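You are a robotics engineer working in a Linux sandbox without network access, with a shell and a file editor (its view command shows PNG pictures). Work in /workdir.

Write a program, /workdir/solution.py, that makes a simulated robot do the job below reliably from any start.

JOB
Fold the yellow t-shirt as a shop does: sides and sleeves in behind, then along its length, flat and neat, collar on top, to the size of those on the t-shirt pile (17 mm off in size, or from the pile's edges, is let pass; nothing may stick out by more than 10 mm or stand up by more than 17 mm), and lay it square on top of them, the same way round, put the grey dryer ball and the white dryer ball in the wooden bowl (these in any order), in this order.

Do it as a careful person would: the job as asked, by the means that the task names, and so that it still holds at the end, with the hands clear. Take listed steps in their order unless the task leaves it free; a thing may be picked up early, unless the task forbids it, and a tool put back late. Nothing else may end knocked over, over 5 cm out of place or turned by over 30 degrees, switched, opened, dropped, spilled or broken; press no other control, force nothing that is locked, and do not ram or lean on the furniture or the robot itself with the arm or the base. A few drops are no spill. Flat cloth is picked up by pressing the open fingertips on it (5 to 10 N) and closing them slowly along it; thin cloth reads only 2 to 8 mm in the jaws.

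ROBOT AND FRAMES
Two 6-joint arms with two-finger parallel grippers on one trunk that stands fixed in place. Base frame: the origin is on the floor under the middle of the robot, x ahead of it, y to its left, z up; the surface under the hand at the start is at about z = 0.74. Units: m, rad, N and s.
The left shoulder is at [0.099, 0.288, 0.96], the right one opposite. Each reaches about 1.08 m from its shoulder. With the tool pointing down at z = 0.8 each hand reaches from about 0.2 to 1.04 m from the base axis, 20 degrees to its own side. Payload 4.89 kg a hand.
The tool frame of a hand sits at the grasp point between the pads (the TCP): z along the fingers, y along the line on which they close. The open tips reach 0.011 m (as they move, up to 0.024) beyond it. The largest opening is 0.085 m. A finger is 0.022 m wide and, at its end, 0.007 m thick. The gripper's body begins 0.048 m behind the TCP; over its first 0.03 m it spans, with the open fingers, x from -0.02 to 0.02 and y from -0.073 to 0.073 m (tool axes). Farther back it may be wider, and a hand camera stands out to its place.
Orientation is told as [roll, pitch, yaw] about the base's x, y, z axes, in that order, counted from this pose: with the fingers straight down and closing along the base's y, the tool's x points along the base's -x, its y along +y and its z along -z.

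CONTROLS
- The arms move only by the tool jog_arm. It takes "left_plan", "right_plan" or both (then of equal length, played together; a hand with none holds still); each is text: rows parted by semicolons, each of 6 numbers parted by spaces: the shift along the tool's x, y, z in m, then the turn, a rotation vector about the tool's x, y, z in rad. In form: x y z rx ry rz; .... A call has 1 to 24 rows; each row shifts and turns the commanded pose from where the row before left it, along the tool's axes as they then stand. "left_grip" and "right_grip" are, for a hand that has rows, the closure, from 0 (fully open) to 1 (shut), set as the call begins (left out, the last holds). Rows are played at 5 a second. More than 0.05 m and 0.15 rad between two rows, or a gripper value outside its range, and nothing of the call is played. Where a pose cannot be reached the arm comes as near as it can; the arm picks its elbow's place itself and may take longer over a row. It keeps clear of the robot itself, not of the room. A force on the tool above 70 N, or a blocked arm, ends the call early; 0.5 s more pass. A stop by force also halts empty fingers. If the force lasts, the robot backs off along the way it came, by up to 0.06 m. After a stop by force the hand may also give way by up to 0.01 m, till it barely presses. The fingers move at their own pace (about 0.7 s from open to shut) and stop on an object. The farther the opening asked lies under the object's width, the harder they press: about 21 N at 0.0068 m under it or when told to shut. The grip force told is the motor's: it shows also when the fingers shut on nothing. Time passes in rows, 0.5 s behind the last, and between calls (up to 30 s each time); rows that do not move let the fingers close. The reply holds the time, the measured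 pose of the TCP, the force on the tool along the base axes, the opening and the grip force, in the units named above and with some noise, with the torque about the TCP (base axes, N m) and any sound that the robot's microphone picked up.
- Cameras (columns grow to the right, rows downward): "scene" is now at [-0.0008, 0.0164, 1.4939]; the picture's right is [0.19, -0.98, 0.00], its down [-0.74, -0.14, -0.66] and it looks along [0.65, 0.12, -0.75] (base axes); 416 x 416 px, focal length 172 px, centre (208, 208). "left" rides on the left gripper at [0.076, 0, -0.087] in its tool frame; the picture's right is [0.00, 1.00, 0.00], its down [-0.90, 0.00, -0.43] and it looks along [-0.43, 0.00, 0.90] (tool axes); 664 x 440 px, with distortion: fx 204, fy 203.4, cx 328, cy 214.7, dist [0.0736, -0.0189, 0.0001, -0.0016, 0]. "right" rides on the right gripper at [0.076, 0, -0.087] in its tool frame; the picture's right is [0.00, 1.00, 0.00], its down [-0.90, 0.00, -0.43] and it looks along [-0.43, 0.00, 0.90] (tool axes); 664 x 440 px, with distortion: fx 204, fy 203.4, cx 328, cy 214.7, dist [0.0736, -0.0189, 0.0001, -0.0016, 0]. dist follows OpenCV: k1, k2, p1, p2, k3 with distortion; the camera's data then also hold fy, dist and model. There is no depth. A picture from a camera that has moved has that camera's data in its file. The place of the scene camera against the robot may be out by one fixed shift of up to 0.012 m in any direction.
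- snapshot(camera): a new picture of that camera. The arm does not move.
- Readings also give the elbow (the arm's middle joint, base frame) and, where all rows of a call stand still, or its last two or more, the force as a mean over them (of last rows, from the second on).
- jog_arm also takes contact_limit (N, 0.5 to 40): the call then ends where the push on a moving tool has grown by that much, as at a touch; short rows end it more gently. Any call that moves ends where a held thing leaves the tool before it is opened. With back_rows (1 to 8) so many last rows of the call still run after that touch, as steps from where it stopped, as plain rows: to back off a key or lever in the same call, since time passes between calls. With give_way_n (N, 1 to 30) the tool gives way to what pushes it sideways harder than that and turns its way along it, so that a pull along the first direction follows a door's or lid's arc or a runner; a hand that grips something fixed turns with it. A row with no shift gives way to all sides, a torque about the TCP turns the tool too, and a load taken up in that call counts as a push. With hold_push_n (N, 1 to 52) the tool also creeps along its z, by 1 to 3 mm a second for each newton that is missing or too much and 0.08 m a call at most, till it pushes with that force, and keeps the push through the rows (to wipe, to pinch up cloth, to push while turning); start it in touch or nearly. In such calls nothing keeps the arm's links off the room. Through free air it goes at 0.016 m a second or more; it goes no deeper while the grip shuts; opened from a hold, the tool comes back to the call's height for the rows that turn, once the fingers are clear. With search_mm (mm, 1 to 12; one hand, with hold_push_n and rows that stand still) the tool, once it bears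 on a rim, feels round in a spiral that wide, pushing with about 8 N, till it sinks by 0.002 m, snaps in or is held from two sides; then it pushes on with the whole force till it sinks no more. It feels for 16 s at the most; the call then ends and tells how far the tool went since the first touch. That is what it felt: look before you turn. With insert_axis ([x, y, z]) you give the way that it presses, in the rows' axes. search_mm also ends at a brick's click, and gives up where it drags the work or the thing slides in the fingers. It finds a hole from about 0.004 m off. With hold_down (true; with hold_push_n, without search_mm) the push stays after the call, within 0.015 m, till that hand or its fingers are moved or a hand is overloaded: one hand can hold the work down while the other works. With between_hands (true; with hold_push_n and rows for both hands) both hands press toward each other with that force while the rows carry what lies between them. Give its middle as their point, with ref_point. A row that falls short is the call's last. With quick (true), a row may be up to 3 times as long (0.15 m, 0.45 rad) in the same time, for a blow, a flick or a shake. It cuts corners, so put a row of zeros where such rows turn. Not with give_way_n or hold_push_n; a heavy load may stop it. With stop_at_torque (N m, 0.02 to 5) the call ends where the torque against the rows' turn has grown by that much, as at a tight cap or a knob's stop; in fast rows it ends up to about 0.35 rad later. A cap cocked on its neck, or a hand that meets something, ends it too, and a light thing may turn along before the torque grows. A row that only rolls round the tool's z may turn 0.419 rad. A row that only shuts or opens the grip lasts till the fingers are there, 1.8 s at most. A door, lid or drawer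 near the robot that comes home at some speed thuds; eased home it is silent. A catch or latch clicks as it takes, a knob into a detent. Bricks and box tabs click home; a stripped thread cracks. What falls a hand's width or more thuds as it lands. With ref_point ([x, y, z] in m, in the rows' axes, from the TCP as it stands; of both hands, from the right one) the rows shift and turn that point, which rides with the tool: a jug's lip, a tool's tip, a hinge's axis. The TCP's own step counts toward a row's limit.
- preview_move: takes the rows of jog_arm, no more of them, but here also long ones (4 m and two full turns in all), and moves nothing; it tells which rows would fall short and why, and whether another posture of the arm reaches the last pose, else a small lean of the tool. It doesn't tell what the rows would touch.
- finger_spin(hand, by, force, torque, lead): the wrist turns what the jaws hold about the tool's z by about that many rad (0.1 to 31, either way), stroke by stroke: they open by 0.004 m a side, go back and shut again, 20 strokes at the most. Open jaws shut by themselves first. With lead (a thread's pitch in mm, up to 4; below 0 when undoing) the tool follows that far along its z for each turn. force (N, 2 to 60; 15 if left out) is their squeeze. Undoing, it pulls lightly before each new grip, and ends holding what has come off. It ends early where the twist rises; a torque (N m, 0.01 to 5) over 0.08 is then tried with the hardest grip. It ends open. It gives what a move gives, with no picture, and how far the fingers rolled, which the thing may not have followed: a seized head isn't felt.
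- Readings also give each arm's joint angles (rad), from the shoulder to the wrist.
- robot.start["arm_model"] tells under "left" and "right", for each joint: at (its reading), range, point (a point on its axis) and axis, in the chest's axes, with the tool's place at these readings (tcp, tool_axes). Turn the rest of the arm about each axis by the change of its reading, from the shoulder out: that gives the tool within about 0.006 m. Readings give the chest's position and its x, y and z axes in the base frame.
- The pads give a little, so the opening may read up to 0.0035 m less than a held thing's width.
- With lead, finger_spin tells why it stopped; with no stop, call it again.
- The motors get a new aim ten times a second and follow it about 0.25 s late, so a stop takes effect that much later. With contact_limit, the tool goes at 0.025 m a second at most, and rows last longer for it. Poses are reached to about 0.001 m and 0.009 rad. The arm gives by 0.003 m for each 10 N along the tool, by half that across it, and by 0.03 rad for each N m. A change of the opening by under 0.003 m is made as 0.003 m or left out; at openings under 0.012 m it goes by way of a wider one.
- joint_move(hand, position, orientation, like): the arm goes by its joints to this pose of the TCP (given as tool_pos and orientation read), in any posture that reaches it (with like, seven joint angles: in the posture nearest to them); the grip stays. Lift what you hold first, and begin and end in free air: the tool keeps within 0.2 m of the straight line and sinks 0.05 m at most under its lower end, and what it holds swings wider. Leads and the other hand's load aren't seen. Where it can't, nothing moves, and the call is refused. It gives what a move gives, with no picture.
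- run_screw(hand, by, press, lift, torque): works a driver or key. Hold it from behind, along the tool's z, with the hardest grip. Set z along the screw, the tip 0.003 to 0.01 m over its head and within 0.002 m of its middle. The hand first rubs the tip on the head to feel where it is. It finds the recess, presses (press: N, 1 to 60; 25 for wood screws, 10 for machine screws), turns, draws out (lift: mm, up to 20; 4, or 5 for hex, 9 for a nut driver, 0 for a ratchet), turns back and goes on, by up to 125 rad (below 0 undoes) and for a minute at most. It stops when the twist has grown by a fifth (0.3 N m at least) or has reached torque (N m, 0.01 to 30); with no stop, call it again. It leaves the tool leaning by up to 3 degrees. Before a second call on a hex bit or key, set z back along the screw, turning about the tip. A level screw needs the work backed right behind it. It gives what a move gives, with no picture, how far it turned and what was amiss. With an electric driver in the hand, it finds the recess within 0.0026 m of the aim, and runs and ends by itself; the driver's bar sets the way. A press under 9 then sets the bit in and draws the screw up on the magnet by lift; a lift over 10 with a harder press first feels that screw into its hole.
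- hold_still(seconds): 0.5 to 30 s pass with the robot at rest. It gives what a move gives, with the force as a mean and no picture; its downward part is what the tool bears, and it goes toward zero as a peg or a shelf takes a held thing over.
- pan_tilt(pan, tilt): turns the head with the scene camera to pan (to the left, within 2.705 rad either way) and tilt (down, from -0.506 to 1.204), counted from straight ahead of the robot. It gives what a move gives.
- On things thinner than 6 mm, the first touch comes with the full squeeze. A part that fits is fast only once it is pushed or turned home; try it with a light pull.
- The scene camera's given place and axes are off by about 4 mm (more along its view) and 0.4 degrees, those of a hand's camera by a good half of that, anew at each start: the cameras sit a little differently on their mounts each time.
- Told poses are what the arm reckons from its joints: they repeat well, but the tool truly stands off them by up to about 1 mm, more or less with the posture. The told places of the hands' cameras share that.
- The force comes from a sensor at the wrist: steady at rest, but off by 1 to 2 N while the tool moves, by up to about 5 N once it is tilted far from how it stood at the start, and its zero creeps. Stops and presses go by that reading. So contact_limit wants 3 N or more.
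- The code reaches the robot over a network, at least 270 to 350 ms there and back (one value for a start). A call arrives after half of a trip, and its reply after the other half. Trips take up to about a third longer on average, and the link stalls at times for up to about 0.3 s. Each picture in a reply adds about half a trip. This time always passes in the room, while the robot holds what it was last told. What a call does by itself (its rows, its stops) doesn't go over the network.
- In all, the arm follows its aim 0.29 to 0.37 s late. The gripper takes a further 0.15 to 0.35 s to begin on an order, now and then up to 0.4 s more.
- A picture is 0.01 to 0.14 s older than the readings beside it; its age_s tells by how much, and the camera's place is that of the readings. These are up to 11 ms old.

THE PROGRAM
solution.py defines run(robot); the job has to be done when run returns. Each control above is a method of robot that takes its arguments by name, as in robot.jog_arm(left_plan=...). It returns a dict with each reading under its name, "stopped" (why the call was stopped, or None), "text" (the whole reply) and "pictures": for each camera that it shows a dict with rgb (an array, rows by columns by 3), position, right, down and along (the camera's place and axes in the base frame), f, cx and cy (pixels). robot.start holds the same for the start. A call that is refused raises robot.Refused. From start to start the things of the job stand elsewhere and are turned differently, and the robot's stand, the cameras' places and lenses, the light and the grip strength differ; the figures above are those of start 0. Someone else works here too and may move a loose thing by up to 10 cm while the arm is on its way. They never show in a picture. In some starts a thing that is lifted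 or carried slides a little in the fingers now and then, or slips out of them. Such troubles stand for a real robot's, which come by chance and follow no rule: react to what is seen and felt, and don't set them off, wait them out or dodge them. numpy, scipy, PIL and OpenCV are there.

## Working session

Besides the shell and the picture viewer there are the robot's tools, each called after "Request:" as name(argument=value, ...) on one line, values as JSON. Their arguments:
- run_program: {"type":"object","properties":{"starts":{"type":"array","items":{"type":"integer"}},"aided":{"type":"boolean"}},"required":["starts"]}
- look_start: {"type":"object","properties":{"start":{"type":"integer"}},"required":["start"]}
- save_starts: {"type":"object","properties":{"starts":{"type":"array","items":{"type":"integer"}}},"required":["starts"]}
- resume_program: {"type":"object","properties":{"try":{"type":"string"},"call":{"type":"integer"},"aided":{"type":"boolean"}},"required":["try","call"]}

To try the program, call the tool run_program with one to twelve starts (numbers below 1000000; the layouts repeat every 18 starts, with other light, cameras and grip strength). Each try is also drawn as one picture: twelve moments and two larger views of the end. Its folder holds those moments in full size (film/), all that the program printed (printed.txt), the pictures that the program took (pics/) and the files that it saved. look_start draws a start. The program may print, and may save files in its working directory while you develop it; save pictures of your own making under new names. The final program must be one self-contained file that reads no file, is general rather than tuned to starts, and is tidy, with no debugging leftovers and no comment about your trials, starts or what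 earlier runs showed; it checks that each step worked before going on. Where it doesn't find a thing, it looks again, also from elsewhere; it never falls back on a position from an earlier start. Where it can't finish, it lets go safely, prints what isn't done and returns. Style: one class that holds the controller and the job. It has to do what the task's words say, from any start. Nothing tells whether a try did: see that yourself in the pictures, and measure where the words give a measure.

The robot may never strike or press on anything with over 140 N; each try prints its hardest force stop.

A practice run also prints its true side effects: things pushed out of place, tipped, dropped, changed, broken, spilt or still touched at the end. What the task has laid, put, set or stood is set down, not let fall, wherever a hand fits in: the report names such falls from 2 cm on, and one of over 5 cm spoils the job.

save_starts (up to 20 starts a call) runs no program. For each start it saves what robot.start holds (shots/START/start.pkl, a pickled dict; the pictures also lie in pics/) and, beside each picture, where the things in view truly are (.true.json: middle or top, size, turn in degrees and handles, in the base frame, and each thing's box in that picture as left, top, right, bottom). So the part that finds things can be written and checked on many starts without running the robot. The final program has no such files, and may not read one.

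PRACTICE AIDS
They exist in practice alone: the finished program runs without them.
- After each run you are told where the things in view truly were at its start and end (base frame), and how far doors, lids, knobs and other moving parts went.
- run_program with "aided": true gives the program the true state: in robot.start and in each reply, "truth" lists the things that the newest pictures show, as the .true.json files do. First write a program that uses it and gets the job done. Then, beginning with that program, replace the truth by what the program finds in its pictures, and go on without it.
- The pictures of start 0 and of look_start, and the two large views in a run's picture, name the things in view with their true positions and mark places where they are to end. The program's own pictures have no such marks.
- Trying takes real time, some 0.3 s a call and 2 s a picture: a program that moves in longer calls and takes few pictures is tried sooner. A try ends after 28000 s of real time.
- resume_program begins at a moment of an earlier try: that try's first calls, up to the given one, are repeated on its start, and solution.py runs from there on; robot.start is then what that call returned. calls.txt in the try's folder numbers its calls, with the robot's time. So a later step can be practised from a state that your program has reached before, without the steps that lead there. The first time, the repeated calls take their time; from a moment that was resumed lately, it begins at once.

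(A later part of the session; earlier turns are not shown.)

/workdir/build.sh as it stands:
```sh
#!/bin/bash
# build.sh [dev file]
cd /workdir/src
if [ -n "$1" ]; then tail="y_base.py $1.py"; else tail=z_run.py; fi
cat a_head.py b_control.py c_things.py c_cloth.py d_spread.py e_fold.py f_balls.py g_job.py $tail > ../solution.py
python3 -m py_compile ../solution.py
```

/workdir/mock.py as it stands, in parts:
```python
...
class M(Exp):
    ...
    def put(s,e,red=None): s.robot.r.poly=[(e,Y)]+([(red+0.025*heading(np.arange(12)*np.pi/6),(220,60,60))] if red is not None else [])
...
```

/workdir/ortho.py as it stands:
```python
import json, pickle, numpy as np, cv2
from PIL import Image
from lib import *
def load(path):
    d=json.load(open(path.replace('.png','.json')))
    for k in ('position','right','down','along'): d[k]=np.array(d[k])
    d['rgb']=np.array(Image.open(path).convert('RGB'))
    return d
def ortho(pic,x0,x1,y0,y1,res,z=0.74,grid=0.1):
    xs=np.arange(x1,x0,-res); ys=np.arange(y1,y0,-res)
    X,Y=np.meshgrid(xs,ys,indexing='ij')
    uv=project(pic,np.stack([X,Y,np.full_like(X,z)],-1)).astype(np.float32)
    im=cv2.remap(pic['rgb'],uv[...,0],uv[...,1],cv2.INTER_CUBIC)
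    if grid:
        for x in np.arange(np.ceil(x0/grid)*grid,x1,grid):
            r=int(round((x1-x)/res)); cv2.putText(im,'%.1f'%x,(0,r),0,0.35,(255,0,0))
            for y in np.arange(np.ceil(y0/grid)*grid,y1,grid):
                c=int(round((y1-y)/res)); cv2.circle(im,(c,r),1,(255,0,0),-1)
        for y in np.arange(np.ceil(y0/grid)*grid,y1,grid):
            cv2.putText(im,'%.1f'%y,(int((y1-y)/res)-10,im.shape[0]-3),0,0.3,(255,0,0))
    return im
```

```bash
cd /workdir; cat src/d_spread.py
```

```text
    # ---- Making room ----

    def pile_at(self, y):
        return self.things['pile']._replace(middle=np.array([self.things['pile'].middle[0], y]), axis=AHEAD)

    def strokes(self, name, goal):
        """Ways to slide a thing to a goal, and the fingers' opening for them.

        The pile is pushed sideways at its lowest shirt; the empty bowl is drawn with the fingers spread in it.
        A stroke's points are: place, height, the line between the fingers, lean, length of a row.
        """
        thing = self.things[name]
        if name == 'pile':
            side = np.sign(left_of(thing.axis) @ (goal.middle - thing.middle))
            line = [(thing, 0.03, 0.1, 0.1), (thing, 0.03, 0.004, 0.03), (goal, 0.0, 0.004, 0.015),
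                    (goal, 0.03, 0.006, 0.03), (goal, 0.04, 0.13, 0.04)]
            return [[(at.middle - side * left_of(at.axis) * (at.half[1] + gap), height, at.axis, -lean * side * left_of(at.axis), step)
                     for at, gap, height, step in line] for lean in (0.45, 0.3)], JAW
        way, outward = unit(goal.middle - thing.middle), unit(goal.middle - self.arms['left'].base[:2])
        line = [(thing.middle, 0.12, 0.1), (thing.middle, 0.016, 0.03), (goal.middle + 0.016 * way, 0.016, 0.015),
                (goal.middle, 0.016, 0.02), (goal.middle, 0.12, 0.04)]
        return [[(place, height, way, -lean * outward, step) for place, height, step in line] for lean in (0, 0.2)], BALL_LOOSE

    def stroke(self, name, goal):
        """Slide a thing toward a goal along the first of its strokes that a hand can follow."""
        strokes, opening = self.strokes(name, goal)
        thing = self.things.pop(name)
        try:
            for stroke, hand, flip in itertools.product(strokes, HANDS[::-1] if name == 'pile' else HANDS, (0, 1)):
                first = angle_of(stroke[0][2])
                turn = wrapped(first + (flip - 0.5) * np.pi)
                legs = [Leg({hand: np.r_[place, self.table + height, turn + wrapped(angle_of(line) - first), lean]}, step, opening, 0, True)
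                        for place, height, line, lean, step in stroke]
                start = {other: self.parked(other, [thing.middle, goal.middle]) for other in HANDS} | legs[0].goals
                planned = self.plan(legs[1:], start)[0]
                if planned and self.reach(hand, start[hand], opening):
                    self.play(planned)
                    thing = goal
                    return
            raise Halted('the %s is out of reach' % name)
        finally:
            self.things[name] = thing

    def slide(self, name, goal):
        """Slide the pile or the bowl along the table till it is seen at a goal, and note where it belongs."""
        thing = self.homes.setdefault(name, self.things[name])
        ends = np.array([self.things[name].middle, goal.middle])
        self.clear_of_balls([Thing(ends.mean(0), AHEAD, thing.half + np.abs(ends[1] - ends[0]) / 2, thing.radius + 0.06, self.table)])
        for _ in range(4):
            with contextlib.suppress(Halted):
                self.see(name, 0.17 if name == 'pile' else 0.1)
            if (np.abs(goal.middle - self.things[name].middle) < [0.035, 0.02]).all():
                return
            self.stroke(name, goal)
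        raise Halted('the %s could not be moved' % name)

    def clear_of_balls(self, zones):
        for name in BALLS:
            if name in self.things and min(distance_to(zone, self.things[name].middle) for zone in zones) < BALL_RADIUS:
                self.move_ball(name, self.hands_for(name)[:1], zones + self.work_zones)

    def best_place(self, outline, names=('pile', 'bowl')):
        """Where the near end of a flat shirt of this outline is to lie, clear of these things and well in reach; and its room."""
        (front, right), (_, left) = self.bounds
        near = max(front + 0.01, 0.28)
        places = level_grid((near, right + 0.3), (near + 0.11, left - 0.3), 0.01, 0)[..., :2].reshape(-1, 2)
        points = places[:, None] + np.vstack([outline * [1, share] for share in (1, 0.5, 0)])
        room = np.min([distance_to(self.things[name], points).min(1) for name in names], 0)
        best = np.argmax(8 * np.minimum(room, 0.035) - 0.6 * np.abs(places[:, 1]) - places[:, 0])
        return places[best], room[best]

    def make_room(self):
        """Choose where to spread and to fold the shirt, and clear these places.

        A bowl or a pile that crowds them out of the reach of both arms is slid aside.
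        """
        collar_ahead = self.pattern[::6, ::-1]
        collar_near = [LENGTH, 0] - collar_ahead
        bowl = self.things['bowl']
        if self.best_place(collar_ahead, ['bowl'])[0][1] < -0.2:
            self.slide('bowl', bowl._replace(middle=np.array([bowl.middle[0], self.bounds[1, 1] - 0.13])))
        place, room = self.best_place(collar_near)
        if place[1] > 0.11 or room < 0.01:
            self.slide('pile', self.pile_at(self.best_place(collar_ahead, ['bowl'])[0][1] - 0.35))
        self.spread_place, self.fold_place = self.best_place(collar_ahead)[0] + 0.02 * AHEAD, self.best_place(collar_near)[0]
        self.work_zones = [Thing(place + 0.24 * AHEAD, AHEAD, np.array([0.26, width]), 0.05, self.table)
                           for place, width in ((self.spread_place - 0.02 * AHEAD, 0.23), (self.fold_place, 0.16))]
        self.clear_of_balls(self.work_zones)

    # ---- Spreading the shirt ----

    def drag_out(self, shirt):
        """Lift the shirt by a tip of its outline and lay it out long across the work place."""
        corners = self.corners(shirt.edge)[0]
        end, way = np.array([max(self.bounds[0, 0] + 0.18, 0.4), self.spread_place[1] + 0.3]), unit([-0.12, 1])

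        def options():
            for rank, index in enumerate(corners[np.argsort(-(shirt.edge[corners] @ [0.7, -0.7]))]):
                tip = self.tip_pinch(shirt, index)
                for turn, short in itertools.product((0, 0.5, -0.5, 1.0, -1.0, 1.57), (0, 0.08)):
                    pinch = tip._replace(across=heading(angle_of(tip.across) + turn))
                    stations = self.lay_stations([pinch.point], [end - short * way], way, 0.42, 0.04, 0.0)
                    stations[0] = stations[0]._replace(height=0.08)
                    stations[1] = stations[1]._replace(points=[pinch.point], height=0.36)
                    stations[-1] = stations[-1]._replace(height=0.015)
                    yield 10 * rank + 2 * abs(turn), [pinch], stations + self.leave_stations(stations[-1], way, 0.035, 0.02, 0.03)

        return self.best_handling(options()), np.array([end + 0.03 * way, *(end - 0.42 * way + np.outer([0.13, -0.13], AHEAD))])

    def lay_forward(self, pinches, stretch):
        """Lift the shirt at two pinches and lay it out with them at the far side, level with each other."""
        held, length = np.array([pinch.point for pinch in pinches]), 0.31
        apart = np.outer([0.5, -0.5], LEFT) * np.sign(held[0, 1] - held[1, 1]) * (norm(held[0] - held[1]) + stretch)

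        def options():
            for rank, (x, drag) in enumerate(itertools.product((length, length - 0.05, length - 0.1), (0.06, 0.0, -0.06))):
                stations = self.lay_stations(held, self.spread_place + x * AHEAD + apart, AHEAD, length, drag)
                yield 1.5 * rank, pinches, stations + self.leave_stations(stations[-1], AHEAD, 0.03, 0.025, 0.02)

        return self.best_handling(options()), self.spread_place + [[-0.03, 0.2], [-0.03, -0.2], [0.33, 0.25], [0.33, -0.25]]

    def lay_by_ends(self, shirt):
        first = shirt.edge[:, 1].argmax()
        ends = first, norm(shirt.edge - shirt.edge[first]).argmax()
        return self.lay_forward([self.tip_pinch(shirt, index) for index in ends], 0.01)

    def lay_by_sleeves(self, shirt, side):
        """Lay the shirt out by the sleeve that lies open and the tip of its outline opposite to it."""
        sleeve = norm(shirt.edge - shirt.place([side * (CUFF_TOP[0] + 0.01), CUFF_TOP[1] + 0.005])).argmin()
        opposite = np.argmax(shirt.edge @ unit(shirt.place([-side * 0.2, 0.3]) - shirt.place([side * 0.2, 0.33])))
        pinches = [self.tip_pinch(shirt, index) for index in (sleeve, opposite)]
        across = left_of(unit(pinches[0].point - pinches[1].point))
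        return self.lay_forward([pinch._replace(across=across) for pinch in pinches], 0.015)

    def lay_by_hem(self, shirt, turn_over):
        """Lift the shirt by the corners of its hem and lay it out, collar near if the wrists can turn so far."""
        pinches = []
        gather, beyond, inset, stretch, tilt = self.V['hem']
        for side in (1, -1):
            out = side * shirt.across
            point = self.edge_along(shirt, shirt.place([side * 0.136, 0.02]), out) - inset * out
            pinches.append(Pinch(self.edge_along(shirt, point, -shirt.along) + (gather / 2 - beyond) * shirt.along, shirt.along))
        held, face = np.array([pinch.point for pinch in pinches]), -1 if turn_over else 1
        span = np.clip(2 * (HEM[0] - inset) + stretch, norm(held[0] - held[1]), norm(held[0] - held[1]) + 0.015 + stretch)
        ways = [(-AHEAD, self.fold_place + LENGTH * AHEAD)] + [(side * LEFT, self.spread_place + [0.22, -side * 0.22]) for side in (1, -1)]

        def options():
            for rank, (along, hem) in enumerate(ways):
                if face * shirt.along @ along < -0.45:
                    continue
                ends = hem + 0.03 * along - np.outer([0.5, -0.5], left_of(along)) * face * span
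                for drag in (0.06, 0.03, 0.0, -0.03):
                    stations = self.lay_stations(held, ends, -along, 0.43, drag, tilt)
                    yield 30 * bool(rank) - 60 * drag, pinches, stations + self.leave_stations(stations[-1], -along, 0.024, 0.045)

        return self.best_handling(options(), gather), self.fold_place + [LENGTH, 0] - self.pattern[::8, ::-1]

    def spread(self, expected):
        """Lay the shirt out again and again till it lies flat, front down and collar near."""
        done = []
        for _ in range(16):
            shirt = self.fit_pattern(self.see_shirt(expected))
            hem, neck, sleeves = ([self.shows(shirt, (side * v, u), radius) for side in (1, -1)]
                                  for v, u, radius in ((*HEM, 0.08), (*NECK_POINT, 0.05), (0.2, 0.31, 0.09)))
            flat, front_up = shirt.score > 0.9 and shirt.area > 0.125, shirt.print is not None
            self.note('fit %.2f hem %.2f neck %.2f sleeves %s area %.3f print %d along %.0f' % (shirt.score, min(hem), min(neck), np.round(sleeves, 2), shirt.area, front_up, np.degrees(angle_of(shirt.along))))
            neat = min(hem + neck) > (0.5 if done[-2:] == ['hem'] * 2 else 0.72)
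            if flat and neat and not front_up and shirt.along @ AHEAD < -0.96:
                return shirt
            steps = {}
            if (flat or shirt.score > 0.6 and min(hem) > 0.7) and done[-4:] != ['hem'] * 4:
                steps['hem'] = lambda: self.lay_by_hem(shirt, front_up or not flat and shirt.along @ AHEAD > 0)
            if shirt.score > 0.5 and shirt.area > 0.07 and max(sleeves) > 0.7 and done[-2:] != ['sleeves'] * 2:
                steps['sleeves'] = lambda: self.lay_by_sleeves(shirt, (1, -1)[np.argmax(sleeves)])
            if done[-1:] == ['drag'] and self.failures < 3:
                steps['ends'] = lambda: self.lay_by_ends(shirt)
            steps['drag'] = lambda: self.drag_out(shirt)
            for name, step in steps.items():
                handling, expected = step()
                self.note(name, handling and handling.cost)
                if handling:
                    break
            else:
                raise Halted('the shirt is out of reach')
            if self.handle(handling):
                done.append(name)
            else:
                expected = np.vstack([expected, shirt.edge[::8]])
        raise Halted('the shirt could not be spread flat')
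```

```bash
cd /workdir; cat src/e_fold.py
```

```text
    # ---- Folding ----

    def demand(self, measure, limit, complaint):
        """Halt if a measure of the shirt is over its limit, which eases from one go to the next."""
        if measure > limit + self.slack:
            raise Halted(complaint)

    @staticmethod
    def side_line(shirt, ends, out):
        """A line moved onto the straight edge of the outline near it, and how far the outline strays from it."""
        along, length = unit(ends[1] - ends[0]), norm(ends[1] - ends[0])
        run, off = np.array([along, out]) @ (shirt.edge - ends[0]).T
        near = (run > 0.02) & (run < length - 0.02) & (np.abs(off) < 0.06) & (shirt.normals @ out > 0.5)
        if near.sum() * 0.003 < length / 2:
            raise Halted('a side of the shirt is not straight')
        weights = np.ones(near.sum())
        for _ in range(6):
            line = np.polyfit(run[near], off[near], 1, w=weights)
            weights = 1 / np.hypot(1, (off[near] - np.polyval(line, run[near])) / 0.003)
        return ends + np.outer(np.polyval(line, [0, length]), out), (off - np.polyval(line, run)).max()

    def box_of(self, shirt, axis):
        """The box that a folded shirt lies in, given its axis roughly, and how far its outline strays beyond the sides."""
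        axes = np.array([axis, left_of(axis)])
        low, high = np.percentile(shirt.edge @ axes.T, [1, 99], axis=0)
        line = np.array([[low[0], (low[1] + high[1]) / 2], [high[0], (low[1] + high[1]) / 2]]) @ axes
        sides, strays = zip(*[self.side_line(shirt, line + PILE_HALF[1] * out, out) for out in (axes[1], -axes[1])])
        line, half = np.mean(sides, 0), np.array([high[0] - low[0], norm(sides[0] - sides[1]).mean()]) / 2
        self.note('box', (2 * half).round(4), 'widths', norm(sides[0] - sides[1]).round(4), 'stray', round(max(strays), 4))
        return Thing(line.mean(0), unit(line[1] - line[0]), half, 0.0, self.table), max(strays)

    @staticmethod
    def arc_stations(held, way, spans, landing, bulge, tilt):
        """Stations that take pinched cloth over one way, each pinch by its span, in a gable that bulges toward an arc."""
        return [Station(held + np.outer(share * spans, way),
                        landing + spans * ((1 - bulge) * min(share, 1 - share) + bulge * np.sqrt(share * (1 - share))),
                        lean=share * tilt * way, step=0.035) for share in (0.1, 0.3, 0.5, 0.7, 0.9, 1.0)]

    def fold_side(self, shirt, line, out):
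        """Fold a side in over a line from hem to collar, by its sleeve and as near to its hem as a hand reaches."""
        along, gather = unit(line[1] - line[0]), 0.03
        hem, sleeve = self.edge_along(shirt, line[0] + 0.04 * out, -along), line[0] + 0.325 * along + 0.1 * out

        def options():
            for rank, inset in enumerate((0.02, 0.045, 0.07, 0.095)):
                edge = np.array([self.edge_along(shirt, point, out) for point in (hem + inset * along, sleeve)])
                held = edge - (gather / 2 - 0.004) * out
                stations = self.arc_stations(held, -out, 2 * (held - line[0]) @ out - gather, np.array([0.007, 0.012]), 0.4, self.V['tilt'])
                yield 1.5 * rank, [Pinch(point, out) for point in held], stations + self.leave_stations(stations[-1], -out, 0.024, 0.045)

        if not self.handle(self.best_handling(options(), gather)):
            raise Halted('a side of the shirt could not be folded in')

    def fold_sides(self, shirt):
        """Fold both sides in; returns the outline of the strip and its box, whose axis points to the collar."""
        first = shirt.place([[STRIP_WIDTH / 2, 0.0], [STRIP_WIDTH / 2, 0.425]])
        across = left_of(unit(first[1] - first[0]))
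        rest = shirt.edge[(shirt.edge - first[0]) @ across > 0]
        self.fold_side(shirt, first, -across)
        shirt = self.see_shirt(np.vstack([first, rest]), 0.04)
        self.note('first moved', ((self.side_line(shirt, first, -across)[0] - first) @ -across).round(4))
        first, stray = self.side_line(shirt, first, -across)
        self.demand(stray, 0.015, 'the first side is not folded in neatly')
        along = unit(first[1] - first[0])
        second = first + STRIP_WIDTH * left_of(along)
        self.fold_side(shirt, second, left_of(along))
        strip = self.see_shirt(np.vstack([first, second]), 0.045)
        box, stray = self.box_of(strip, along)
        self.demand(max(stray, abs(2 * box.half[1] - STRIP_WIDTH - 0.005), LENGTH - 0.015 - 2 * box.half[0]), 0.015,
                    'the sides are not folded in neatly')
        return strip, box

    def end_pinches(self, shirt, box, gather, tip):
        """Pinches that straddle, at its corners, the end of a folded shirt to which its box's axis points."""
        pinches = []
        for out in np.outer([1, -1], left_of(box.axis)):
            side = self.edge_along(shirt, box.middle + (box.half[0] - 0.06) * box.axis + box.half[1] * out, out)
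            point = self.edge_along(shirt, side - 0.02 * out, box.axis) - (gather / 2 - 0.004) * box.axis
            pinches.append(Pinch(point, box.axis, self.V['side_lean'] * out + tip * box.axis))
        return pinches

    def fold_across(self, strip, box):
        """Draw the strip nearer by its shoulders and fold these over onto the hem.

        Returns the outline of the packet and its box, whose axis points to the collar.
        """
        V = self.V
        gather, way = 0.045, -box.axis
        pinches = self.end_pinches(strip, box, gather, 0.04)
        held = np.array([pinch.point for pinch in pinches])
        spans = 2 * (box.middle - held) @ way - gather + V['over2']
        pull = np.clip(box.middle[0] + box.half[0] - 0.82, 0.02, 0.18)
        stations = [Station(held - share * pull * way, height, step=0.03) for share, height in ((0.2, 0.035), (1.0, 0.04))]
        stations += self.arc_stations(held - pull * way, way, spans, 0.015, V['bulge2'], V['tilt2'])
        if not self.handle(self.best_handling([(0, pinches, stations + self.leave_stations(stations[-1], way, 0.024, 0.06))], gather)):
            raise Halted('the shirt could not be folded across')
        half = box._replace(middle=box.middle + way * (box.half[0] / 2 - pull - 0.03), half=box.half * [0.5, 1])
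        packet = self.see_shirt(box_corners(half), 0.045)
        box, stray = self.box_of(packet, way)
        self.demand(max(stray, abs(2 * box.half[0] - PACKET[0]) - 0.01, self.collar_misfit(packet, box) - 0.012), 0.012,
                    'the shirt is not folded across neatly')
        return packet, box

    def collar_misfit(self, packet, box):
        """How far the top layer of a packet falls short of the open end or lies to one side, told by the print on it."""
        if packet.print is None:
            return np.inf
        along, across = np.array([box.axis, left_of(box.axis)]) @ (packet.print - box.middle)
        self.note('print to end %.4f aside %.4f' % (box.half[0] - along, across))
        return max(box.half[0] - along - PRINT_TO_NECK, abs(across) - 0.008)

    # ---- Laying the shirt on the pile ----

    def plan_transfer(self, pile, packet, box):
        """Plan to lift the packet by the corners of its open end and to lay it on the pile."""
        V = self.V
        gather = 0.055
        pinches = self.end_pinches(packet, box, gather, 0.08)
        held = np.array([pinch.point for pinch in pinches])
        own = (held - box.middle) @ np.array([box.axis, left_of(box.axis)]).T - [0.016, 0]
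        stations = self.lay_stations(held, pile.middle + own @ [pile.axis, left_of(pile.axis)], pile.axis, 0.2, V['drag'], V['tilt3'], PILE_HEIGHT)
        stations[:2] = Station(held - 0.02 * box.axis, 0.05), Station(held - 0.12 * box.axis, 0.2)
        stations[2] = stations[2]._replace(points=(stations[1].points + stations[3].points) / 2)
        stations[5] = stations[5]._replace(height=PILE_HEIGHT + 0.012)
        stations = [station._replace(step=step) for station, step in zip(stations, (0.03, 0.04, 0.04, 0.04, 0.03, 0.02))]
        actual, self.things['pile'] = self.things['pile'], pile
        handling = self.best_handling([(0, pinches, stations + self.leave_stations(stations[-1], pile.axis, 0.04, 0.07))], gather)
        self.things['pile'] = actual
        return handling

    def lay_on_pile(self, packet, box):
        """Lay the packet on the pile. A pile that only one hand can reach is slid nearer first."""
        self.see('pile', 0.17)
        handling = self.plan_transfer(self.things['pile'], packet, box)
        if handling is None:
            self.slide('pile', self.pile_at(box.middle[1] - 2 * PILE_HALF[1] - 0.045))
            handling = self.plan_transfer(self.things['pile'], packet, box)
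        if not self.handle(handling):
            raise Halted('the shirt could not be taken to the pile')

    def highest_on_pile(self, picture):
        """How far the cloth on the pile rises at most, by matching its grain with that in a picture from a little aside."""
        pile, hand = self.things['pile'], picture['hand']
        aside = (self.aim[hand] + np.r_[step * self.frame[hand][1][:, 1], 0, 0, 0] for step in (0.09, -0.09))
        if not any(self.reach(hand, pose, JAW) for pose in aside):
            raise Halted('no camera can be brought over the pile')
        pictures = picture, self.picture(hand)
        grains = [grain(picture) * cv2.erode(np.uint8(yellow(picture)), np.ones((7, 7), np.uint8)) for picture in pictures]
        grid = level_grid(0.006 - PILE_HALF, PILE_HALF - 0.006, CELL, 0)[..., :2] @ [pile.axis, left_of(pile.axis)] + pile.middle
        match = []
        for millimetres in range(70):
            points = np.dstack([grid, np.full(grid.shape[:2], self.table + PILE_HEIGHT + millimetres / 1000)])
            first, second = (np.nan_to_num(sample(field, picture, points)) for field, picture in zip(grains, pictures))
            match.append(cv2.GaussianBlur(first * second, (0, 0), 0.007 / CELL))
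        return cv2.medianBlur(np.uint8(np.argmax(match, 0) * (np.max(match, 0) > 0.2)), 7).max() / 1000

    def check_on_pile(self):
        """Halt unless the shirt lies on the pile, true to its size and edges, collar on top and flat."""
        pile = self.things['pile']
        shirt = self.see_shirt(box_corners(pile), 0.05)
        box, stray = self.box_of(shirt, pile.axis)
        seen = (shirt.edge - pile.middle) @ np.array([pile.axis, left_of(pile.axis)]).T
        beyond = np.array([seen.max(0), -seen.min(0)]) - PACKET / 2
        self.note('beyond far,left / near,right', np.round(beyond, 4).tolist(), 'size', beyond.sum(0).round(4))
        if self.patch(shirt.picture, self.blue(shirt.picture), pile.middle, 0.3, PILE_HEIGHT):
            raise Halted('the shirt does not cover the pile')
        self.demand(np.abs([*beyond, beyond.sum(0)]).max(), 0.011, 'the shirt is not true to the pile')
        self.demand(max(stray, self.collar_misfit(shirt, box)), 0.006, 'something sticks out of the folded shirt')
        self.demand(self.highest_on_pile(shirt.picture), SHIRT_HEIGHT + 0.016, 'the folded shirt is not flat')
```

```bash
cd /workdir; cat src/f_balls.py src/g_job.py src/y_base.py src/y_exp.py src/z_run.py
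```

```text
    # ---- The balls ----

    def ball_poses(self, hand, place, height, opening, across=None):
        """Poses that have a ball at this place and height between the fingertips, best first.

        The fingers close along the given line, or else where they keep farthest from other things.
        """
        yaws = np.arange(-6, 7) * np.pi / 6 if across is None else wrapped(angle_of(across) + np.array([0.5, -0.5]) * np.pi)
        turns, tcp, axes = self.turned_poses(yaws, opening)
        poses = np.c_[np.r_[place, self.table + height] - BALL_DEPTH * axes[:, :, 2] - tcp, turns[:, 3:]]
        fingers = place + 0.05 * np.stack([axes[:, :2, 1], -axes[:, :2, 1]])
        room = np.min([distance_to(thing, fingers).min(0) for thing in self.things.values()], 0)
        cost = norm(poses[:, 4:]) + 2 * np.abs(axes[:, 2, 1]) - 20 * np.minimum(room, 0.03) + 0.05 * np.abs(poses[:, 3] - self.aim[hand][3])
        good = (self.posture(hand, poses, opening)[0] > 0.004) & (self.posture(hand, poses + RAISE, opening)[0] > 0.004)
        good &= norm(poses[:, 4:]) < 0.6
        return poses[good][np.argsort(cost[good])]

    def reaches(self, hand, name):
        """Whether a hand can handle a ball at the place of a thing."""
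        thing = self.things.pop(name)
        poses = self.ball_poses(hand, thing.middle, BALL_RADIUS + BOWL_FLOOR, JAW)
        self.things[name] = thing
        return (norm(poses[:, 4:]) < 0.45).sum() > 10

    def free_spot(self, near, hands, avoid=()):
        """The nearest free place for a ball that these hands reach."""
        spots = level_grid(self.bounds[0] + 0.12, self.bounds[1] - [0.22, 0.2], 0.02, 0)[..., :2].reshape(-1, 2)
        spots = spots[np.min([distance_to(thing, spots) for thing in (*self.things.values(), *avoid)], 0) > 0.07]
        for hand in hands:
            poses = np.c_[spots, np.tile([self.table + 0.12, 0, 0, 0], (len(spots), 1))]
            spots = spots[self.posture(hand, poses, JAW)[0] > (-0.01 if len(hands) == 1 else 0.01)]
        if not len(spots):
            raise Halted('there is no free place for a ball')
        return spots[norm(spots - near).argmin()]

    def pick_ball(self, name, hand):
        """Look at a ball from over it till it is found under the hand, then grip and lift it."""
        ball = self.things.pop(name)
        try:
            for _ in range(4):
                if not any(self.reach(hand, pose + RAISE, JAW) for pose in self.ball_poses(hand, ball.middle, BALL_RADIUS, JAW)[:8]):
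                    raise Halted('a ball is out of reach')
                seen = [seen for seen in self.balls_in(self.picture(hand), ball.middle, 0.13)
                        if all(distance_to(thing, seen.middle) > 0 for thing in self.things.values())]
                if not seen:
                    raise Halted('a ball is not where it was')
                before, ball = ball, min(seen, key=lambda seen: norm(seen.middle - ball.middle))
                if norm(ball.middle - before.middle) < 0.015:
                    break
            self.shift([hand], np.r_[ball.middle - before.middle, -0.6 * RAISE[2]], 0.04, JAW)
            self.shift([hand], [0, 0, -0.4 * RAISE[2]], 0.02, JAW, contact_limit=8)
            self.set_opening(hand, BALL_GRIP)
            self.shift([hand], RAISE[:3], 0.03, BALL_GRIP)
            if not self.holds_ball(hand):
                raise Halted('the fingers missed the ball')
        except Halted:
            self.things[name] = ball
            raise

    def holds_ball(self, hand):
        return self.opening[hand] == BALL_GRIP and self.reply[hand + '_grip_width'] > BALL_GRIP + 0.003

    def set_opening(self, hand, opening):
        """Open or close the fingers, with the TCP staying where it is."""
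        drops = [self.finger_drop(self.frame[hand][1], width) for width in (opening, self.opening[hand])]
        self.shift([hand], [0, 0, drops[1] - drops[0]], 0.03, opening, rest=3)

    def set_ball_down(self, hand, place, floor, across=None):
        """Lower the ball in a hand till it touches down, let go of it and lift the hand."""
        poses = self.ball_poses(hand, place, floor + BALL_RADIUS, BALL_GRIP, across)
        down = next((pose for pose in poses[:8] if self.reach(hand, pose + RAISE, BALL_GRIP)), None)
        if down is None or not self.holds_ball(hand):
            raise Halted('the ball could not be carried to its place')
        self.shift([hand], -0.5 * RAISE[:3], 0.04, BALL_GRIP)
        try:
            self.shift([hand], -0.54 * RAISE[:3], 0.01, BALL_GRIP, contact_limit=4)
        except Halted as touch:
            self.note('touch', round(self.aim[hand][2] - down[2], 4), touch)
        if self.aim[hand][2] < down[2] + 0.02:
            self.set_opening(hand, BALL_LOOSE)
        self.shift([hand], RAISE[:3], 0.03, self.opening[hand])
        if self.opening[hand] != BALL_LOOSE:
            raise Halted('something is in the way of the ball')

    def move_ball(self, name, hands, avoid=()):
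        """Move a ball with the first of these hands to a free place that they all reach."""
        ball = self.things[name]
        spot = self.free_spot(ball.middle, hands, avoid)
        self.pick_ball(name, hands[0])
        self.set_ball_down(hands[0], spot, 0.0)
        self.things[name] = ball._replace(middle=spot)

    def put_ball_in_bowl(self, name, hand):
        """Set a ball down in the bowl, at one side of it, opposite a ball that is there."""
        self.pick_ball(name, hand)
        picture = self.see('bowl', 0.085, hands=[hand], opening=BALL_GRIP)
        bowl = self.things.pop('bowl')
        try:
            inside = self.balls_in(picture, bowl.middle, 0.045, True)
            side = unit(bowl.middle - (inside[0].middle if inside else self.arms[hand].base[:2]))
            place = inside[0].middle + 0.052 * side if inside else bowl.middle + 0.024 * side
            offset = np.clip((place - bowl.middle) @ side, 0.018, 0.04)
            self.note('bowl', bowl.middle, 'inside', [b.middle for b in inside], 'offset', offset)
            self.set_ball_down(hand, bowl.middle + offset * side, BOWL_FLOOR, left_of(side))
        finally:
            self.things['bowl'] = bowl

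    def hands_for(self, name):
        """The hands that reach a ball, the nearer one first."""
        hands = [hand for hand in HANDS if self.reaches(hand, name)]
        if not hands:
            raise Halted('a ball is out of reach')
        return sorted(hands, key=lambda hand: norm(self.things[name].middle - self.arms[hand].base[:2]))

    def bring_ball(self, name):
        """Put a ball in the bowl, by way of the table if no one hand reaches both."""
        hand = max(self.hands_for(name), key=lambda hand: self.reaches(hand, 'bowl'))
        if not self.reaches(hand, 'bowl'):
            other = HANDS[hand == 'left']
            self.move_ball(name, [hand, other])
            hand = other
        self.put_ball_in_bowl(name, hand)

    # ---- The job ----

    def let_go(self):
        """Set down whatever a hand still holds, and lift the hands clear."""
        for hand in filter(self.holds_ball, HANDS):
            with contextlib.suppress(Halted):
                self.set_ball_down(hand, self.free_spot(self.aim[hand][:2], [hand]), 0.0)
        self.put_down()

    def fold_shirt(self, slack):
        """One go at spreading the shirt, folding it and laying it on the pile."""
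        self.slack = slack
        shirt = self.survey(['shirt', 'bowl'] + ['pile'] * ('pile' not in self.things), len(BALLS))
        self.make_room()
        self.lay_on_pile(*self.fold_across(*self.fold_sides(self.spread(shirt.edge[::6]))))
        self.slack = min(slack, 0.004)
        self.check_on_pile()

    def fill_bowl(self):
        """One go at putting the balls that are still on the table in the bowl."""
        missing = len(BALLS) - self.balls_in_bowl()
        if missing:
            self.survey([], missing)
            for name in [name for name in BALLS if name in self.things]:
                self.bring_ball(name)
            if self.balls_in_bowl() < len(BALLS):
                raise Halted('a ball is not in the bowl')

    def balls_in_bowl(self):
        picture = self.see('bowl', 0.1)
        return len(self.balls_in(picture, self.things['bowl'].middle, 0.05, True))

    def keep_trying(self, what, step, goes):
        """Repeat a step, with the arguments of one go after another, till it has worked; says so if it never has."""
        for arguments in goes:
            try:
                step(*arguments)
                return True
            except (Halted, self.robot.Refused) as reason:
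                print('A go at %s ended early: %s.' % (what, reason))
                self.take_measured_poses()
                self.let_go()
        print('Not done: %s.' % what)
        return False

    def park(self):
        rest = {hand: np.r_[0.45, self.arms[hand].base[1] * 0.7, self.table + 0.3, 0, 0, 0] for hand in HANDS}
        if not self.travel(self.settle(rest, self.aim, JAW)[0], JAW):
            raise Halted('there is no way to the resting place')

    def do_job(self):
        if self.keep_trying('finding the table', self.find_table, [()] * 2):
            self.keep_trying('folding the t-shirt onto the pile', self.fold_shirt, [[slack] for slack in SLACKS])
            for name, home in self.homes.items():
                self.keep_trying('putting the %s back' % name, self.slide, [(name, home)] * 2)
            if 'bowl' in self.things:
                self.things['pile'] = self.things['pile']._replace(top=self.table + PILE_HEIGHT + 2 * SHIRT_HEIGHT)
                self.keep_trying('putting the balls in the bowl', self.fill_bowl, [()] * 5)
        self.keep_trying('taking the hands clear', self.park, [()] * 2)

import os, re, time
class Spy:
    def __init__(s, robot, out): s.r = robot; s.out = out; s.start = robot.start; s.Refused = robot.Refused; s.n = 0
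    def __getattr__(s, k): return getattr(s.r, k)
    def snapshot(s, camera):
        r = s.r.snapshot(camera=camera); s.last = camera
        print('  PIC#%d' % s.n, camera, file=s.out, flush=True); s.n += 1
        for t in r.get('truth', []):
            if t['name'] == 'yellow t-shirt': print('       shirt top', t['top_z'], 'own', t['own_corners'], 'neck', t['neck'], 'corners', t['corners'], file=s.out, flush=True)
            if 'folded blue' in t['name']: print('      ', t['name'], t['centre'], t['yaw'], file=s.out, flush=True)
            if 'ball' in t['name'] or 'wooden' in t['name']: print('      ', t['name'], t['centre'], file=s.out, flush=True)
        return r
class TimeUp(Exception): pass
class Dev(ShirtJob):
    cap = 1e9
    def note(self, *a): print(*a, file=self.out, flush=True)
    def jog(self, rows, opening, options):
        if self.reply['time_s'] > self.cap: raise TimeUp()
        try: super().jog(rows, opening, options)
        finally:
            L = self.reply
            self.note('[%.0f] t %s n%d o%.3f' % (time.time()-self.t0, L['time_s'], len(next(iter(rows.values()))), opening), (L['stopped'] or '')[:90],
                   *[f"|{h[0]} {np.round(self.aim[h], 3).tolist()} F{L[h+'_wrist_force'][2]} w{L[h+'_grip_width']}" for h in rows], *[l[:200] for l in L['text'].split('\n') if 'short by' in l])
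    def pair(self):
        h = self.robot.last; right = self.frame[h][1][:, 1]
        for d in (0.09, -0.09):
            goal = {h: self.aim[h] + np.r_[d*right, 0, 0, 0]}
            way = self.plan([Leg(goal, 0.1, JAW, 1, True)], self.aim)[0]
            if way:
                self.play(way); self.note('PAIR'); return self.robot.snapshot(camera=h)
    def survey(self, *a):
        r = super().survey(*a); self.note('SURVEY', self.bounds.round(3).tolist(), {k: t.middle.round(3).tolist() for k, t in self.things.items()}); return r
def run(robot):
    out = open('log.txt', 'w'); c = Exp(Spy(robot, out)); c.out = out; c.t0 = time.time()
    try: c.job(int(re.findall(r'\d+', os.getcwd())[-1]))
    except TimeUp: c.note('TIME UP')
    except Exception:
        import traceback; c.note(traceback.format_exc())

SLACKS = (0.0,)
class Exp(Dev):
    cap = 420
    def demand(self, measure, limit, complaint):
        self.note('CHECK %.4f / %.4f %s' % (measure, limit, complaint if measure > limit else 'ok'))
        if measure > limit + 0.025: raise Halted(complaint)
    def best_handling(self, *a):
        h = super().best_handling(*a); self.note('plan', h and (h.hands, round(h.cost, 2))); return h
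    def see_shirt(self, *a): self.last_shirt = super().see_shirt(*a); self.note('SEEN'); return self.last_shirt
    def highest_on_pile(self, p): r = super().highest_on_pile(p); self.note('PAIRED'); return r
    def check_on_pile(self):
        super().check_on_pile()
        pile = self.things['pile']; shirt = self.last_shirt; box = self.box_of(shirt, pile.axis)[0]; back = box._replace(axis=-box.axis)
        for kind, inside, op in self.V['pats']:
            pinches = [p._replace(lean=0.15 * unit(p.lean)) for p in self.end_pinches(shirt, back, 2 * inside + 0.008, 0.0)]
            pts = np.array([p.point for p in pinches]); S = lambda d, h, **k: Station(pts + d * pile.axis, PILE_HEIGHT + h, opening=op, **k)
            st = dict(press=[S(0, 0.05), S(0, 0.001, step=0.015, rest=3), S(0, 0.08, step=0.025)],
                      half=[S(0, 0.05), S(0, 0.012, step=0.015, rest=3), S(0, 0.08, step=0.025)],
                      out=[S(0.05, 0.05), S(0.05, 0.022, step=0.02), S(-0.045, 0.022, step=0.015), S(-0.045, 0.08)])[kind]
            h = self.best_handling([(0, pinches, st)], op)
            if h:
                self.play(h.approach[:-1]); h.carry[0] = ({k: v[-1:] for k, v in h.carry[0][0].items()}, op)
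                self.play(h.carry[:2]); self.play(h.carry[2:]); self.note('PAT', kind, inside, op); self.picture('right')
        super().check_on_pile()
    def job(self, start):
        self.V = VARIANTS.get(start, VARIANTS[STARTS[start % 12]]); self.note(self.V)
        self.do_job()
STARTS = [5, 7, 13, 17, 9, 1, 3, 4, 6, 10, 18, 11]
PATS = [[('press', 0.025, 0.0), ('out', 0.025, 0.0)], [('out', 0.025, 0.0), ('press', 0.035, 0.03)], [('press', 0.012, 0.0), ('press', 0.04, 0.0)], [('half', 0.025, 0.0), ('press', 0.025, 0.0)]]
VARIANTS = {s: dict(hem=(0.028, 0.004, 0.015, 0.012, (0.4, -0.2)[i // 2 % 2]), tilt=(0.0, -0.25)[i % 2], over2=0.008, tilt2=(0.0, -0.25)[i // 3 % 2], bulge2=(0.7, 0.4)[(i + i // 2) % 2], side_lean=0.1,
                    tilt3=-0.3, drag=(0.025, 0.05)[i // 6], pats=PATS[(i + i // 4) % 4]) for i, s in enumerate(STARTS)}


def run(robot):
    ShirtJob(robot).do_job()
```

```bash
cd /workdir; cat mock.py; grep -E "CHECK|print|Halt|not " v/mock0.txt | head -30
```

```text
import sys, pickle, json, glob, time, numpy as np, cv2
exec(open('solution.py').read()); exec(open('src/x_layouts.py').read())
from ortho import load
from lib import rays
from lastpics import hand_pics
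LAY={v[0]:(np.array(k)/1000,)+v[1:] for k,v in LAYOUTS.items()}
FIX={5:(0.667,-0.133,11),13:(0.605,-0.811,2)}
Y=(215,200,70)
class Mock:
    class Refused(Exception): pass
    def __init__(s,n):
        s.start=pickle.load(open(f'shots/{n%18}/start.pkl','rb')); s.t=0
        s.C,s.front,s.yc,bowl,pile,balls=LAY[n%18]; pile=FIX.get(n%18,pile)
        s.bowl=np.array(bowl); s.pile=np.array(pile[:2]); s.pa=heading(np.radians(pile[2])); s.balls=[np.r_[b,0.765] for b in balls]
        s.pose={h:(np.array(s.start[h+'_tool_pos']),Rotation.from_euler('xyz',s.start[h+'_orientation']).as_matrix()@TOOL_DOWN) for h in HANDS}
        s.w=dict.fromkeys(HANDS,0.085); s.poly=None; s.held={}; s.z=0.745; s.rays={}
    def jog_arm(s,**k):
        n=0; stopped=None
        for h in HANDS:
            if h+'_plan' in k:
                rows=np.array([[float(v) for v in r.split()] for r in k[h+'_plan'].split(';')]); assert n in (0,len(rows)) and len(rows)<=24; n=len(rows)
                f=3 if k.get('quick') else 1
                assert norm(rows[:,:3]).max()<=0.05*f and norm(rows[:,3:]).max()<=0.15*f,(norm(rows[:,:3]).max(),norm(rows[:,3:]).max())
                p,R=s.pose[h]
                if h+'_grip' in k:
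                    s.w[h]=max(0.004,0.085*(1-k[h+'_grip'])); s.held.pop(h,None)
                    for i,b in enumerate(s.balls):
                        if norm(b-p)<0.025 and s.w[h]<0.05: s.held[h]=i; s.w[h]=0.048
                for r in rows: p=p+R@r[:3]; R=R@Rotation.from_rotvec(r[3:]).as_matrix()
                s.pose[h]=p,R
                if h in s.held: s.balls[s.held[h]]=p+0.007*R[:,2]
        s.t+=0.2*n+0.9; out=dict(stopped=stopped,text='',time_s=round(s.t,1))
        for h in HANDS:
            p,R=s.pose[h]; low=p[2]-np.abs(R[2])@ShirtJob.fingertip(s.w[h])
            out.update({h+'_tool_pos':p.tolist(),h+'_orientation':Rotation.from_matrix(R@TOOL_DOWN).as_euler('xyz').tolist(),h+'_wrist_force':[0,0,round(max(0,(0.7425-low)/0.0003),1)],h+'_grip_width':round(s.w[h],4)})
        return out
    def snapshot(s,camera):
        pic=dict(s.start['pictures'][camera]); R0=Rotation.from_euler('xyz',s.start[camera+'_orientation']).as_matrix()@TOOL_DOWN; p,R=s.pose[camera]
        if camera not in s.rays:
            v,u=np.mgrid[:440,:664]; s.rays[camera]=unit(rays({**pic,**{a:np.array(pic[a]) for a in ('right','down','along')}},np.c_[u.ravel(),v.ravel()]))
        o=pic['position']=p+R@R0.T@(np.array(pic['position'])-s.start[camera+'_tool_pos'])
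        for a in ('right','down','along'): pic[a]=R@R0.T@np.array(pic[a])
        d=s.rays[camera]@(R@R0.T).T
        at=lambda z:(o+d*((z-o[2])/np.minimum(d[:,2:],-1e-3)))[:,:2]
        im=np.zeros((440*664,3),np.uint8); im[:]=(150,130,110); q=at(0.74)
        im[(q[:,0]>s.front)&(q[:,0]<s.front+0.76)&(np.abs(q[:,1]-s.yc)<0.75)]=(120,135,150)
        q=(at(0.776)-s.pile)@np.array([s.pa,left_of(s.pa)]).T
        im[(np.abs(q[:,1])<0.0945)&(q[:,0]>-0.1145)&(q[:,0]<0.1145-0.01*(np.abs(q[:,1])<0.04))]=(60,80,160)
        im[norm(at(0.782)-s.bowl)<0.071]=(170,115,65)
        for i,b in enumerate(s.balls): im[norm(np.cross(d,b-o))<0.025]=((140,138,140),(215,212,212))[i]
        im=im.reshape(440,664,3)
        for poly,col in s.poly:
            cv2.fillPoly(im,[np.int32(project(pic,np.c_[poly,np.full(len(poly),s.z)])*8)],col,cv2.LINE_AA,3)
        pic['rgb']=im; s.t+=0.6; s.last=camera
        return dict(pictures={camera:pic})
class M(Exp):
    def real(s,k,run='010',start=55):
        pic=load(hand_pics(f'runs/{run}_start{start}')[k]); th,s.things=s.things,{}; e=s.shirt_in(pic,np.array([0.45,0.15])).edge; s.things=th; return e
    def put(s,e,red=None): s.robot.r.poly=[(e,Y)]+([(red+0.025*heading(np.arange(12)*np.pi/6),(220,60,60))] if red is not None else [])
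    def drag_out(s,sh):
        r=super().drag_out(sh); e=s.real(1,start=30); e=e[e[:,1]<0.44]; e=e-e[e[:,1].argmax()]; s.put(e@[heading(0.12),left_of(heading(0.12))]+r[1][0]); return r
    def lay_by_ends(s,sh):
        r=super().lay_by_ends(sh); s.put(s.real(2)-[0.62,0.03]+s.spread_place+[0.31,0]); return r
    def lay_by_sleeves(s,sh,side):
        r=super().lay_by_sleeves(sh,side); s.put(s.real(3)-[0.62,0.03]+s.spread_place+[0.33,0]); return r
    def lay_by_hem(s,sh,t):
        r=super().lay_by_hem(sh,t); e=s.real(4); s.put(e-[0.735,0.06]+s.fold_place+[0.452,0]); return r
    def fold_side(s,sh,line,out,*a):
        r=super().fold_side(sh,line,out,*a); P=s.robot.r.poly; e=P[0][0]; P[0]=(e-np.maximum((e-line[0])@out,0)[:,None]*out,Y); return r
    def handle(s,h):
        r=super().handle(h); f=getattr(s,'after',None); s.after=None
        if f and r: f()
        return r
    def fold_across(s,strip,box):
        def f():
            way=-box.axis; e=s.robot.r.poly[0][0]-(np.clip(box.middle[0]+box.half[0]-0.82,0.02,0.18)+0.03)*way; mid=((e@way).max()+(e@way).min())/2; e=e+np.maximum(mid-e@way,0)[:,None]*way; s.put(e,e.mean(0)-0.05*way)
        s.after=f; return super().fold_across(strip,box)
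    def stroke(s,name,goal):
        super().stroke(name,goal); m=s.robot.r; s.notes.append('<%s %.2f>'%(name,goal.middle[1]))
        if name=='bowl': m.bowl=goal.middle
        else:
            if m.z>0.76: m.poly=[(p+goal.middle-m.pile,c) for p,c in m.poly]
            m.pile=goal.middle; m.pa=heading(angle_of(goal.axis)+0.11*(m.z<0.76))
    def lay_on_pile(s,*a):
        super().lay_on_pile(*a); p=s.things['pile']; s.put(box_corners(p),p.middle-0.05*p.axis); s.robot.r.z=0.797
    def best_handling(s,*a):
        t=time.process_time(); h=super().best_handling(*a)
        s.notes.append('%s%.2f/%.1fs'%(''.join(x[0] for x in h.hands),h.cost,time.process_time()-t) if h else 'FAIL/%.1fs'%(time.process_time()-t)); return h
    def highest_on_pile(s,p): return 0*super().highest_on_pile(p)
def one(n):
    out=open(f'v/mock{n}.txt','w'); m=Mock(n); c=M(Spy(m,out)); c.out=out; c.notes=[]; c.t0=time.time(); t=time.process_time()
    e=c.real(0); c.put(e-e.mean(0)+m.C); err=''
    try:
        with contextlib.redirect_stdout(out): c.job(n)
    except Exception:
        import traceback; err=traceback.format_exc()[-200:].replace("\n"," ")
    return ' '.join(map(str,(n,c.spread_place.round(2),c.fold_place.round(2),'t %.0f cpu %.0f pics %d'%(m.t,time.process_time()-t,c.robot.n),*c.notes,'balls',np.round([norm(b[:2]-m.bowl) for b in m.balls],3),err)))
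if __name__=='__main__':
    from multiprocessing import Pool
    for r in Pool(2).imap(one,eval(sys.argv[-1])): print(r,flush=True)
fit 0.33 hem 0.00 neck 0.00 sleeves [1. 0.] area 0.036 print 0 along 18
fit 0.33 hem 0.00 neck 0.26 sleeves [0.65 0.38] area 0.056 print 0 along -13
fit 0.68 hem 0.00 neck 0.09 sleeves [0.37 0.98] area 0.099 print 0 along 143
fit 0.89 hem 1.00 neck 0.00 sleeves [0.78 0.43] area 0.104 print 0 along -8
fit 1.24 hem 1.00 neck 1.00 sleeves [0.23 1.  ] area 0.145 print 0 along 179
CHECK 0.0013 / 0.0150 ok
CHECK 0.0063 / 0.0150 ok
CHECK inf / 0.0120 the shirt is not folded across neatly
A go at folding the t-shirt onto the pile ended early: the shirt is not folded across neatly.
```

```bash
cd /workdir; export OMP_NUM_THREADS=1 OPENBLAS_NUM_THREADS=1; python3 - <<'E'
s=open('mock.py').read()
s=s.replace("s.put(e,e.mean(0)-0.05*way)","s.put(e,(e.max(0)+e.min(0))/2-0.05*way)")
open('mock.py','w').write(s)
E
./build.sh y_exp; time python3 mock.py "range(18)"; grep -hE "A go|Not done|Traceback|Error|TIME" v/mock*.txt | sort | uniq -c
```

```text
0 [0.33 0.02] [0.31 0.06] t 276 cpu 6 pics 31 l0.01/0.1s lr0.03/0.1s rl0.03/0.7s rl-3.55/0.3s rl0.15/0.1s lr0.02/0.2s rl0.05/0.1s lr0.02/0.1s rl0.16/0.0s rl0.14/0.0s balls [0.028 0.024] 
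1 [0.3 0. ] [0.28 0.  ] t 248 cpu 6 pics 28 l0.01/0.1s lr0.03/0.1s rl0.03/0.8s rl-3.57/0.3s rl0.06/0.2s lr0.06/0.1s rl0.05/0.1s lr0.60/0.2s FAIL/0.1s FAIL/0.1s balls [0.027 0.024] 
2 [0.47 0.  ] [0.45 0.  ] t 280 cpu 5 pics 31 l0.13/0.1s lr0.03/0.1s rl0.03/0.3s rl-3.57/0.3s lr0.15/0.1s rl0.32/0.2s rl0.05/0.1s lr0.37/0.2s rl0.28/0.1s rl0.26/0.0s balls [0.028 0.024] 
3 [ 0.3  -0.06] [ 0.28 -0.01] t 177 cpu 5 pics 17 l0.01/0.1s lr0.02/0.2s rl0.02/0.4s rl-3.57/0.2s rl0.05/0.2s lr0.07/0.1s rl0.05/0.1s lr0.83/0.2s rl1.65/0.1s balls [0.783 0.687] ws[:,:3]).max(),norm(rows[:,3:]).max())            ^^^^^^^^^^^^^^^^^^^^^^^^^^^^^^^^^^^^^^^^^^^^^^^^^^^^^^^^^^^^^^^^^ AssertionError: (np.float64(0.042298426684688875), np.float64(0.4637064445314514)) 
4 [0.43 0.  ] [0.41 0.  ] t 261 cpu 6 pics 30 l0.06/0.1s lr0.03/0.1s rl0.03/0.3s rl-3.57/0.3s lr0.09/0.1s rl0.21/0.2s rl0.05/0.1s lr0.49/0.2s rl0.28/0.0s rl0.26/0.0s balls [0.028 0.024] 
5 [0.51 0.01] [0.49 0.02] t 340 cpu 6 pics 37 <pile -0.35> l0.16/0.1s lr0.10/0.2s rl0.09/0.2s rl-1.43/0.3s lr0.18/0.1s rl0.52/0.2s rl0.05/0.1s lr0.25/0.2s rl0.20/0.1s rl0.18/0.1s <pile -0.13> balls [0.028 0.023] 
6 [ 0.3  -0.05] [0.28 0.01] t 258 cpu 6 pics 29 l0.01/0.1s lr0.02/0.2s rl0.02/0.4s rl-3.57/0.3s rl0.07/0.2s lr0.05/0.1s rl0.05/0.1s lr1.32/0.2s FAIL/0.0s rl1.28/0.1s balls [0.027 0.024] 
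7 [ 0.3  -0.16] [ 0.28 -0.08] t 282 cpu 6 pics 36 <bowl 0.19> l0.23/0.2s lr0.03/0.1s rl0.02/0.4s rl-3.57/0.1s rl0.02/0.1s lr0.18/0.1s rl0.02/0.1s FAIL/0.1s <pile -0.31> lr0.05/0.1s rl0.35/0.1s rl0.15/0.1s <bowl 0.04> <pile -0.77> balls [0.027 0.025] 
8 [0.39 0.  ] [0.31 0.07] t 245 cpu 5 pics 29 l0.01/0.1s lr0.02/0.2s rl0.02/0.3s rl-3.55/0.3s lr0.16/0.1s lr0.02/0.2s rl0.05/0.1s lr0.02/0.1s rl0.16/0.1s rl0.14/0.1s balls [0.028 0.024] 
9 [ 0.48 -0.04] [0.46 0.  ] t 277 cpu 5 pics 30 l0.15/0.1s lr0.05/0.2s rl0.05/0.3s rl-2.15/0.3s lr0.17/0.1s rl0.29/0.2s rl0.05/0.1s lr0.89/0.2s rl0.30/0.1s rl0.24/0.0s balls [0.028 0.024] 
10 [0.43 0.  ] [0.41 0.  ] t 261 cpu 5 pics 30 l0.07/0.1s lr0.03/0.1s rl0.03/0.3s rl-3.01/0.2s lr0.10/0.1s rl0.20/0.2s rl0.05/0.1s lr0.49/0.2s rl0.30/0.0s rl0.28/0.0s balls [0.028 0.024] 
11 [0.43 0.  ] [0.41 0.  ] t 278 cpu 5 pics 31 l0.06/0.1s lr0.03/0.1s rl0.03/0.3s rl-3.57/0.3s lr0.09/0.1s rl0.21/0.2s rl0.05/0.1s lr0.11/0.2s rl0.22/0.1s rl0.20/0.1s balls [0.027 0.024] 
12 [0.32 0.  ] [0.3 0. ] t 276 cpu 6 pics 31 l0.01/0.1s lr0.03/0.2s rl0.02/0.7s rl-3.57/0.3s rl0.06/0.2s lr0.06/0.1s rl0.05/0.1s lr0.02/0.1s rl0.21/0.1s rl0.22/0.1s balls [0.028 0.024] 
13 [ 0.48 -0.16] [ 0.46 -0.08] t 291 cpu 7 pics 36 <bowl 0.19> r0.43/0.2s lr0.15/0.2s rl0.14/0.8s rl-3.57/0.2s rl0.38/0.1s rl0.85/0.1s rl0.02/0.1s FAIL/0.1s <pile -0.31> lr0.05/0.1s rl0.17/0.1s rl0.15/0.1s <bowl 0.02> <pile -0.81> balls [0.028 0.024] 
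14 [0.47 0.  ] [0.45 0.  ] t 278 cpu 6 pics 31 l0.13/0.2s lr0.03/0.1s rl0.03/0.3s rl-3.57/0.3s lr0.17/0.1s rl0.32/0.2s rl0.05/0.1s lr0.89/0.2s rl0.27/0.0s rl0.25/0.0s balls [0.028 0.024] 
15 [0.35 0.  ] [0.3  0.06] t 275 cpu 6 pics 31 l0.01/0.1s lr0.03/0.2s rl0.02/0.4s rl-3.57/0.2s rl0.16/0.2s lr0.02/0.2s rl0.05/0.1s lr0.02/0.1s rl0.16/0.1s rl0.14/0.1s balls [0.029 0.023] 
16 [0.41 0.  ] [0.36 0.06] t 277 cpu 5 pics 31 l0.02/0.1s lr0.03/0.1s rl0.03/0.3s rl-3.39/0.3s lr0.15/0.1s lr0.02/0.2s rl0.05/0.1s lr0.02/0.1s rl0.15/0.0s rl0.14/0.0s balls [0.028 0.024] 
17 [0.57 0.01] [0.55 0.04] t 261 cpu 5 pics 29 l0.39/0.1s lr0.94/0.2s rl0.95/0.3s rl-3.20/0.3s lr0.32/0.1s rl2.39/0.2s rl0.05/0.1s lr0.90/0.2s rl0.17/0.0s rl0.15/0.0s balls [0.027 0.024] 
real	0m53.267s
user	1m39.008s
sys	0m4.034s
```

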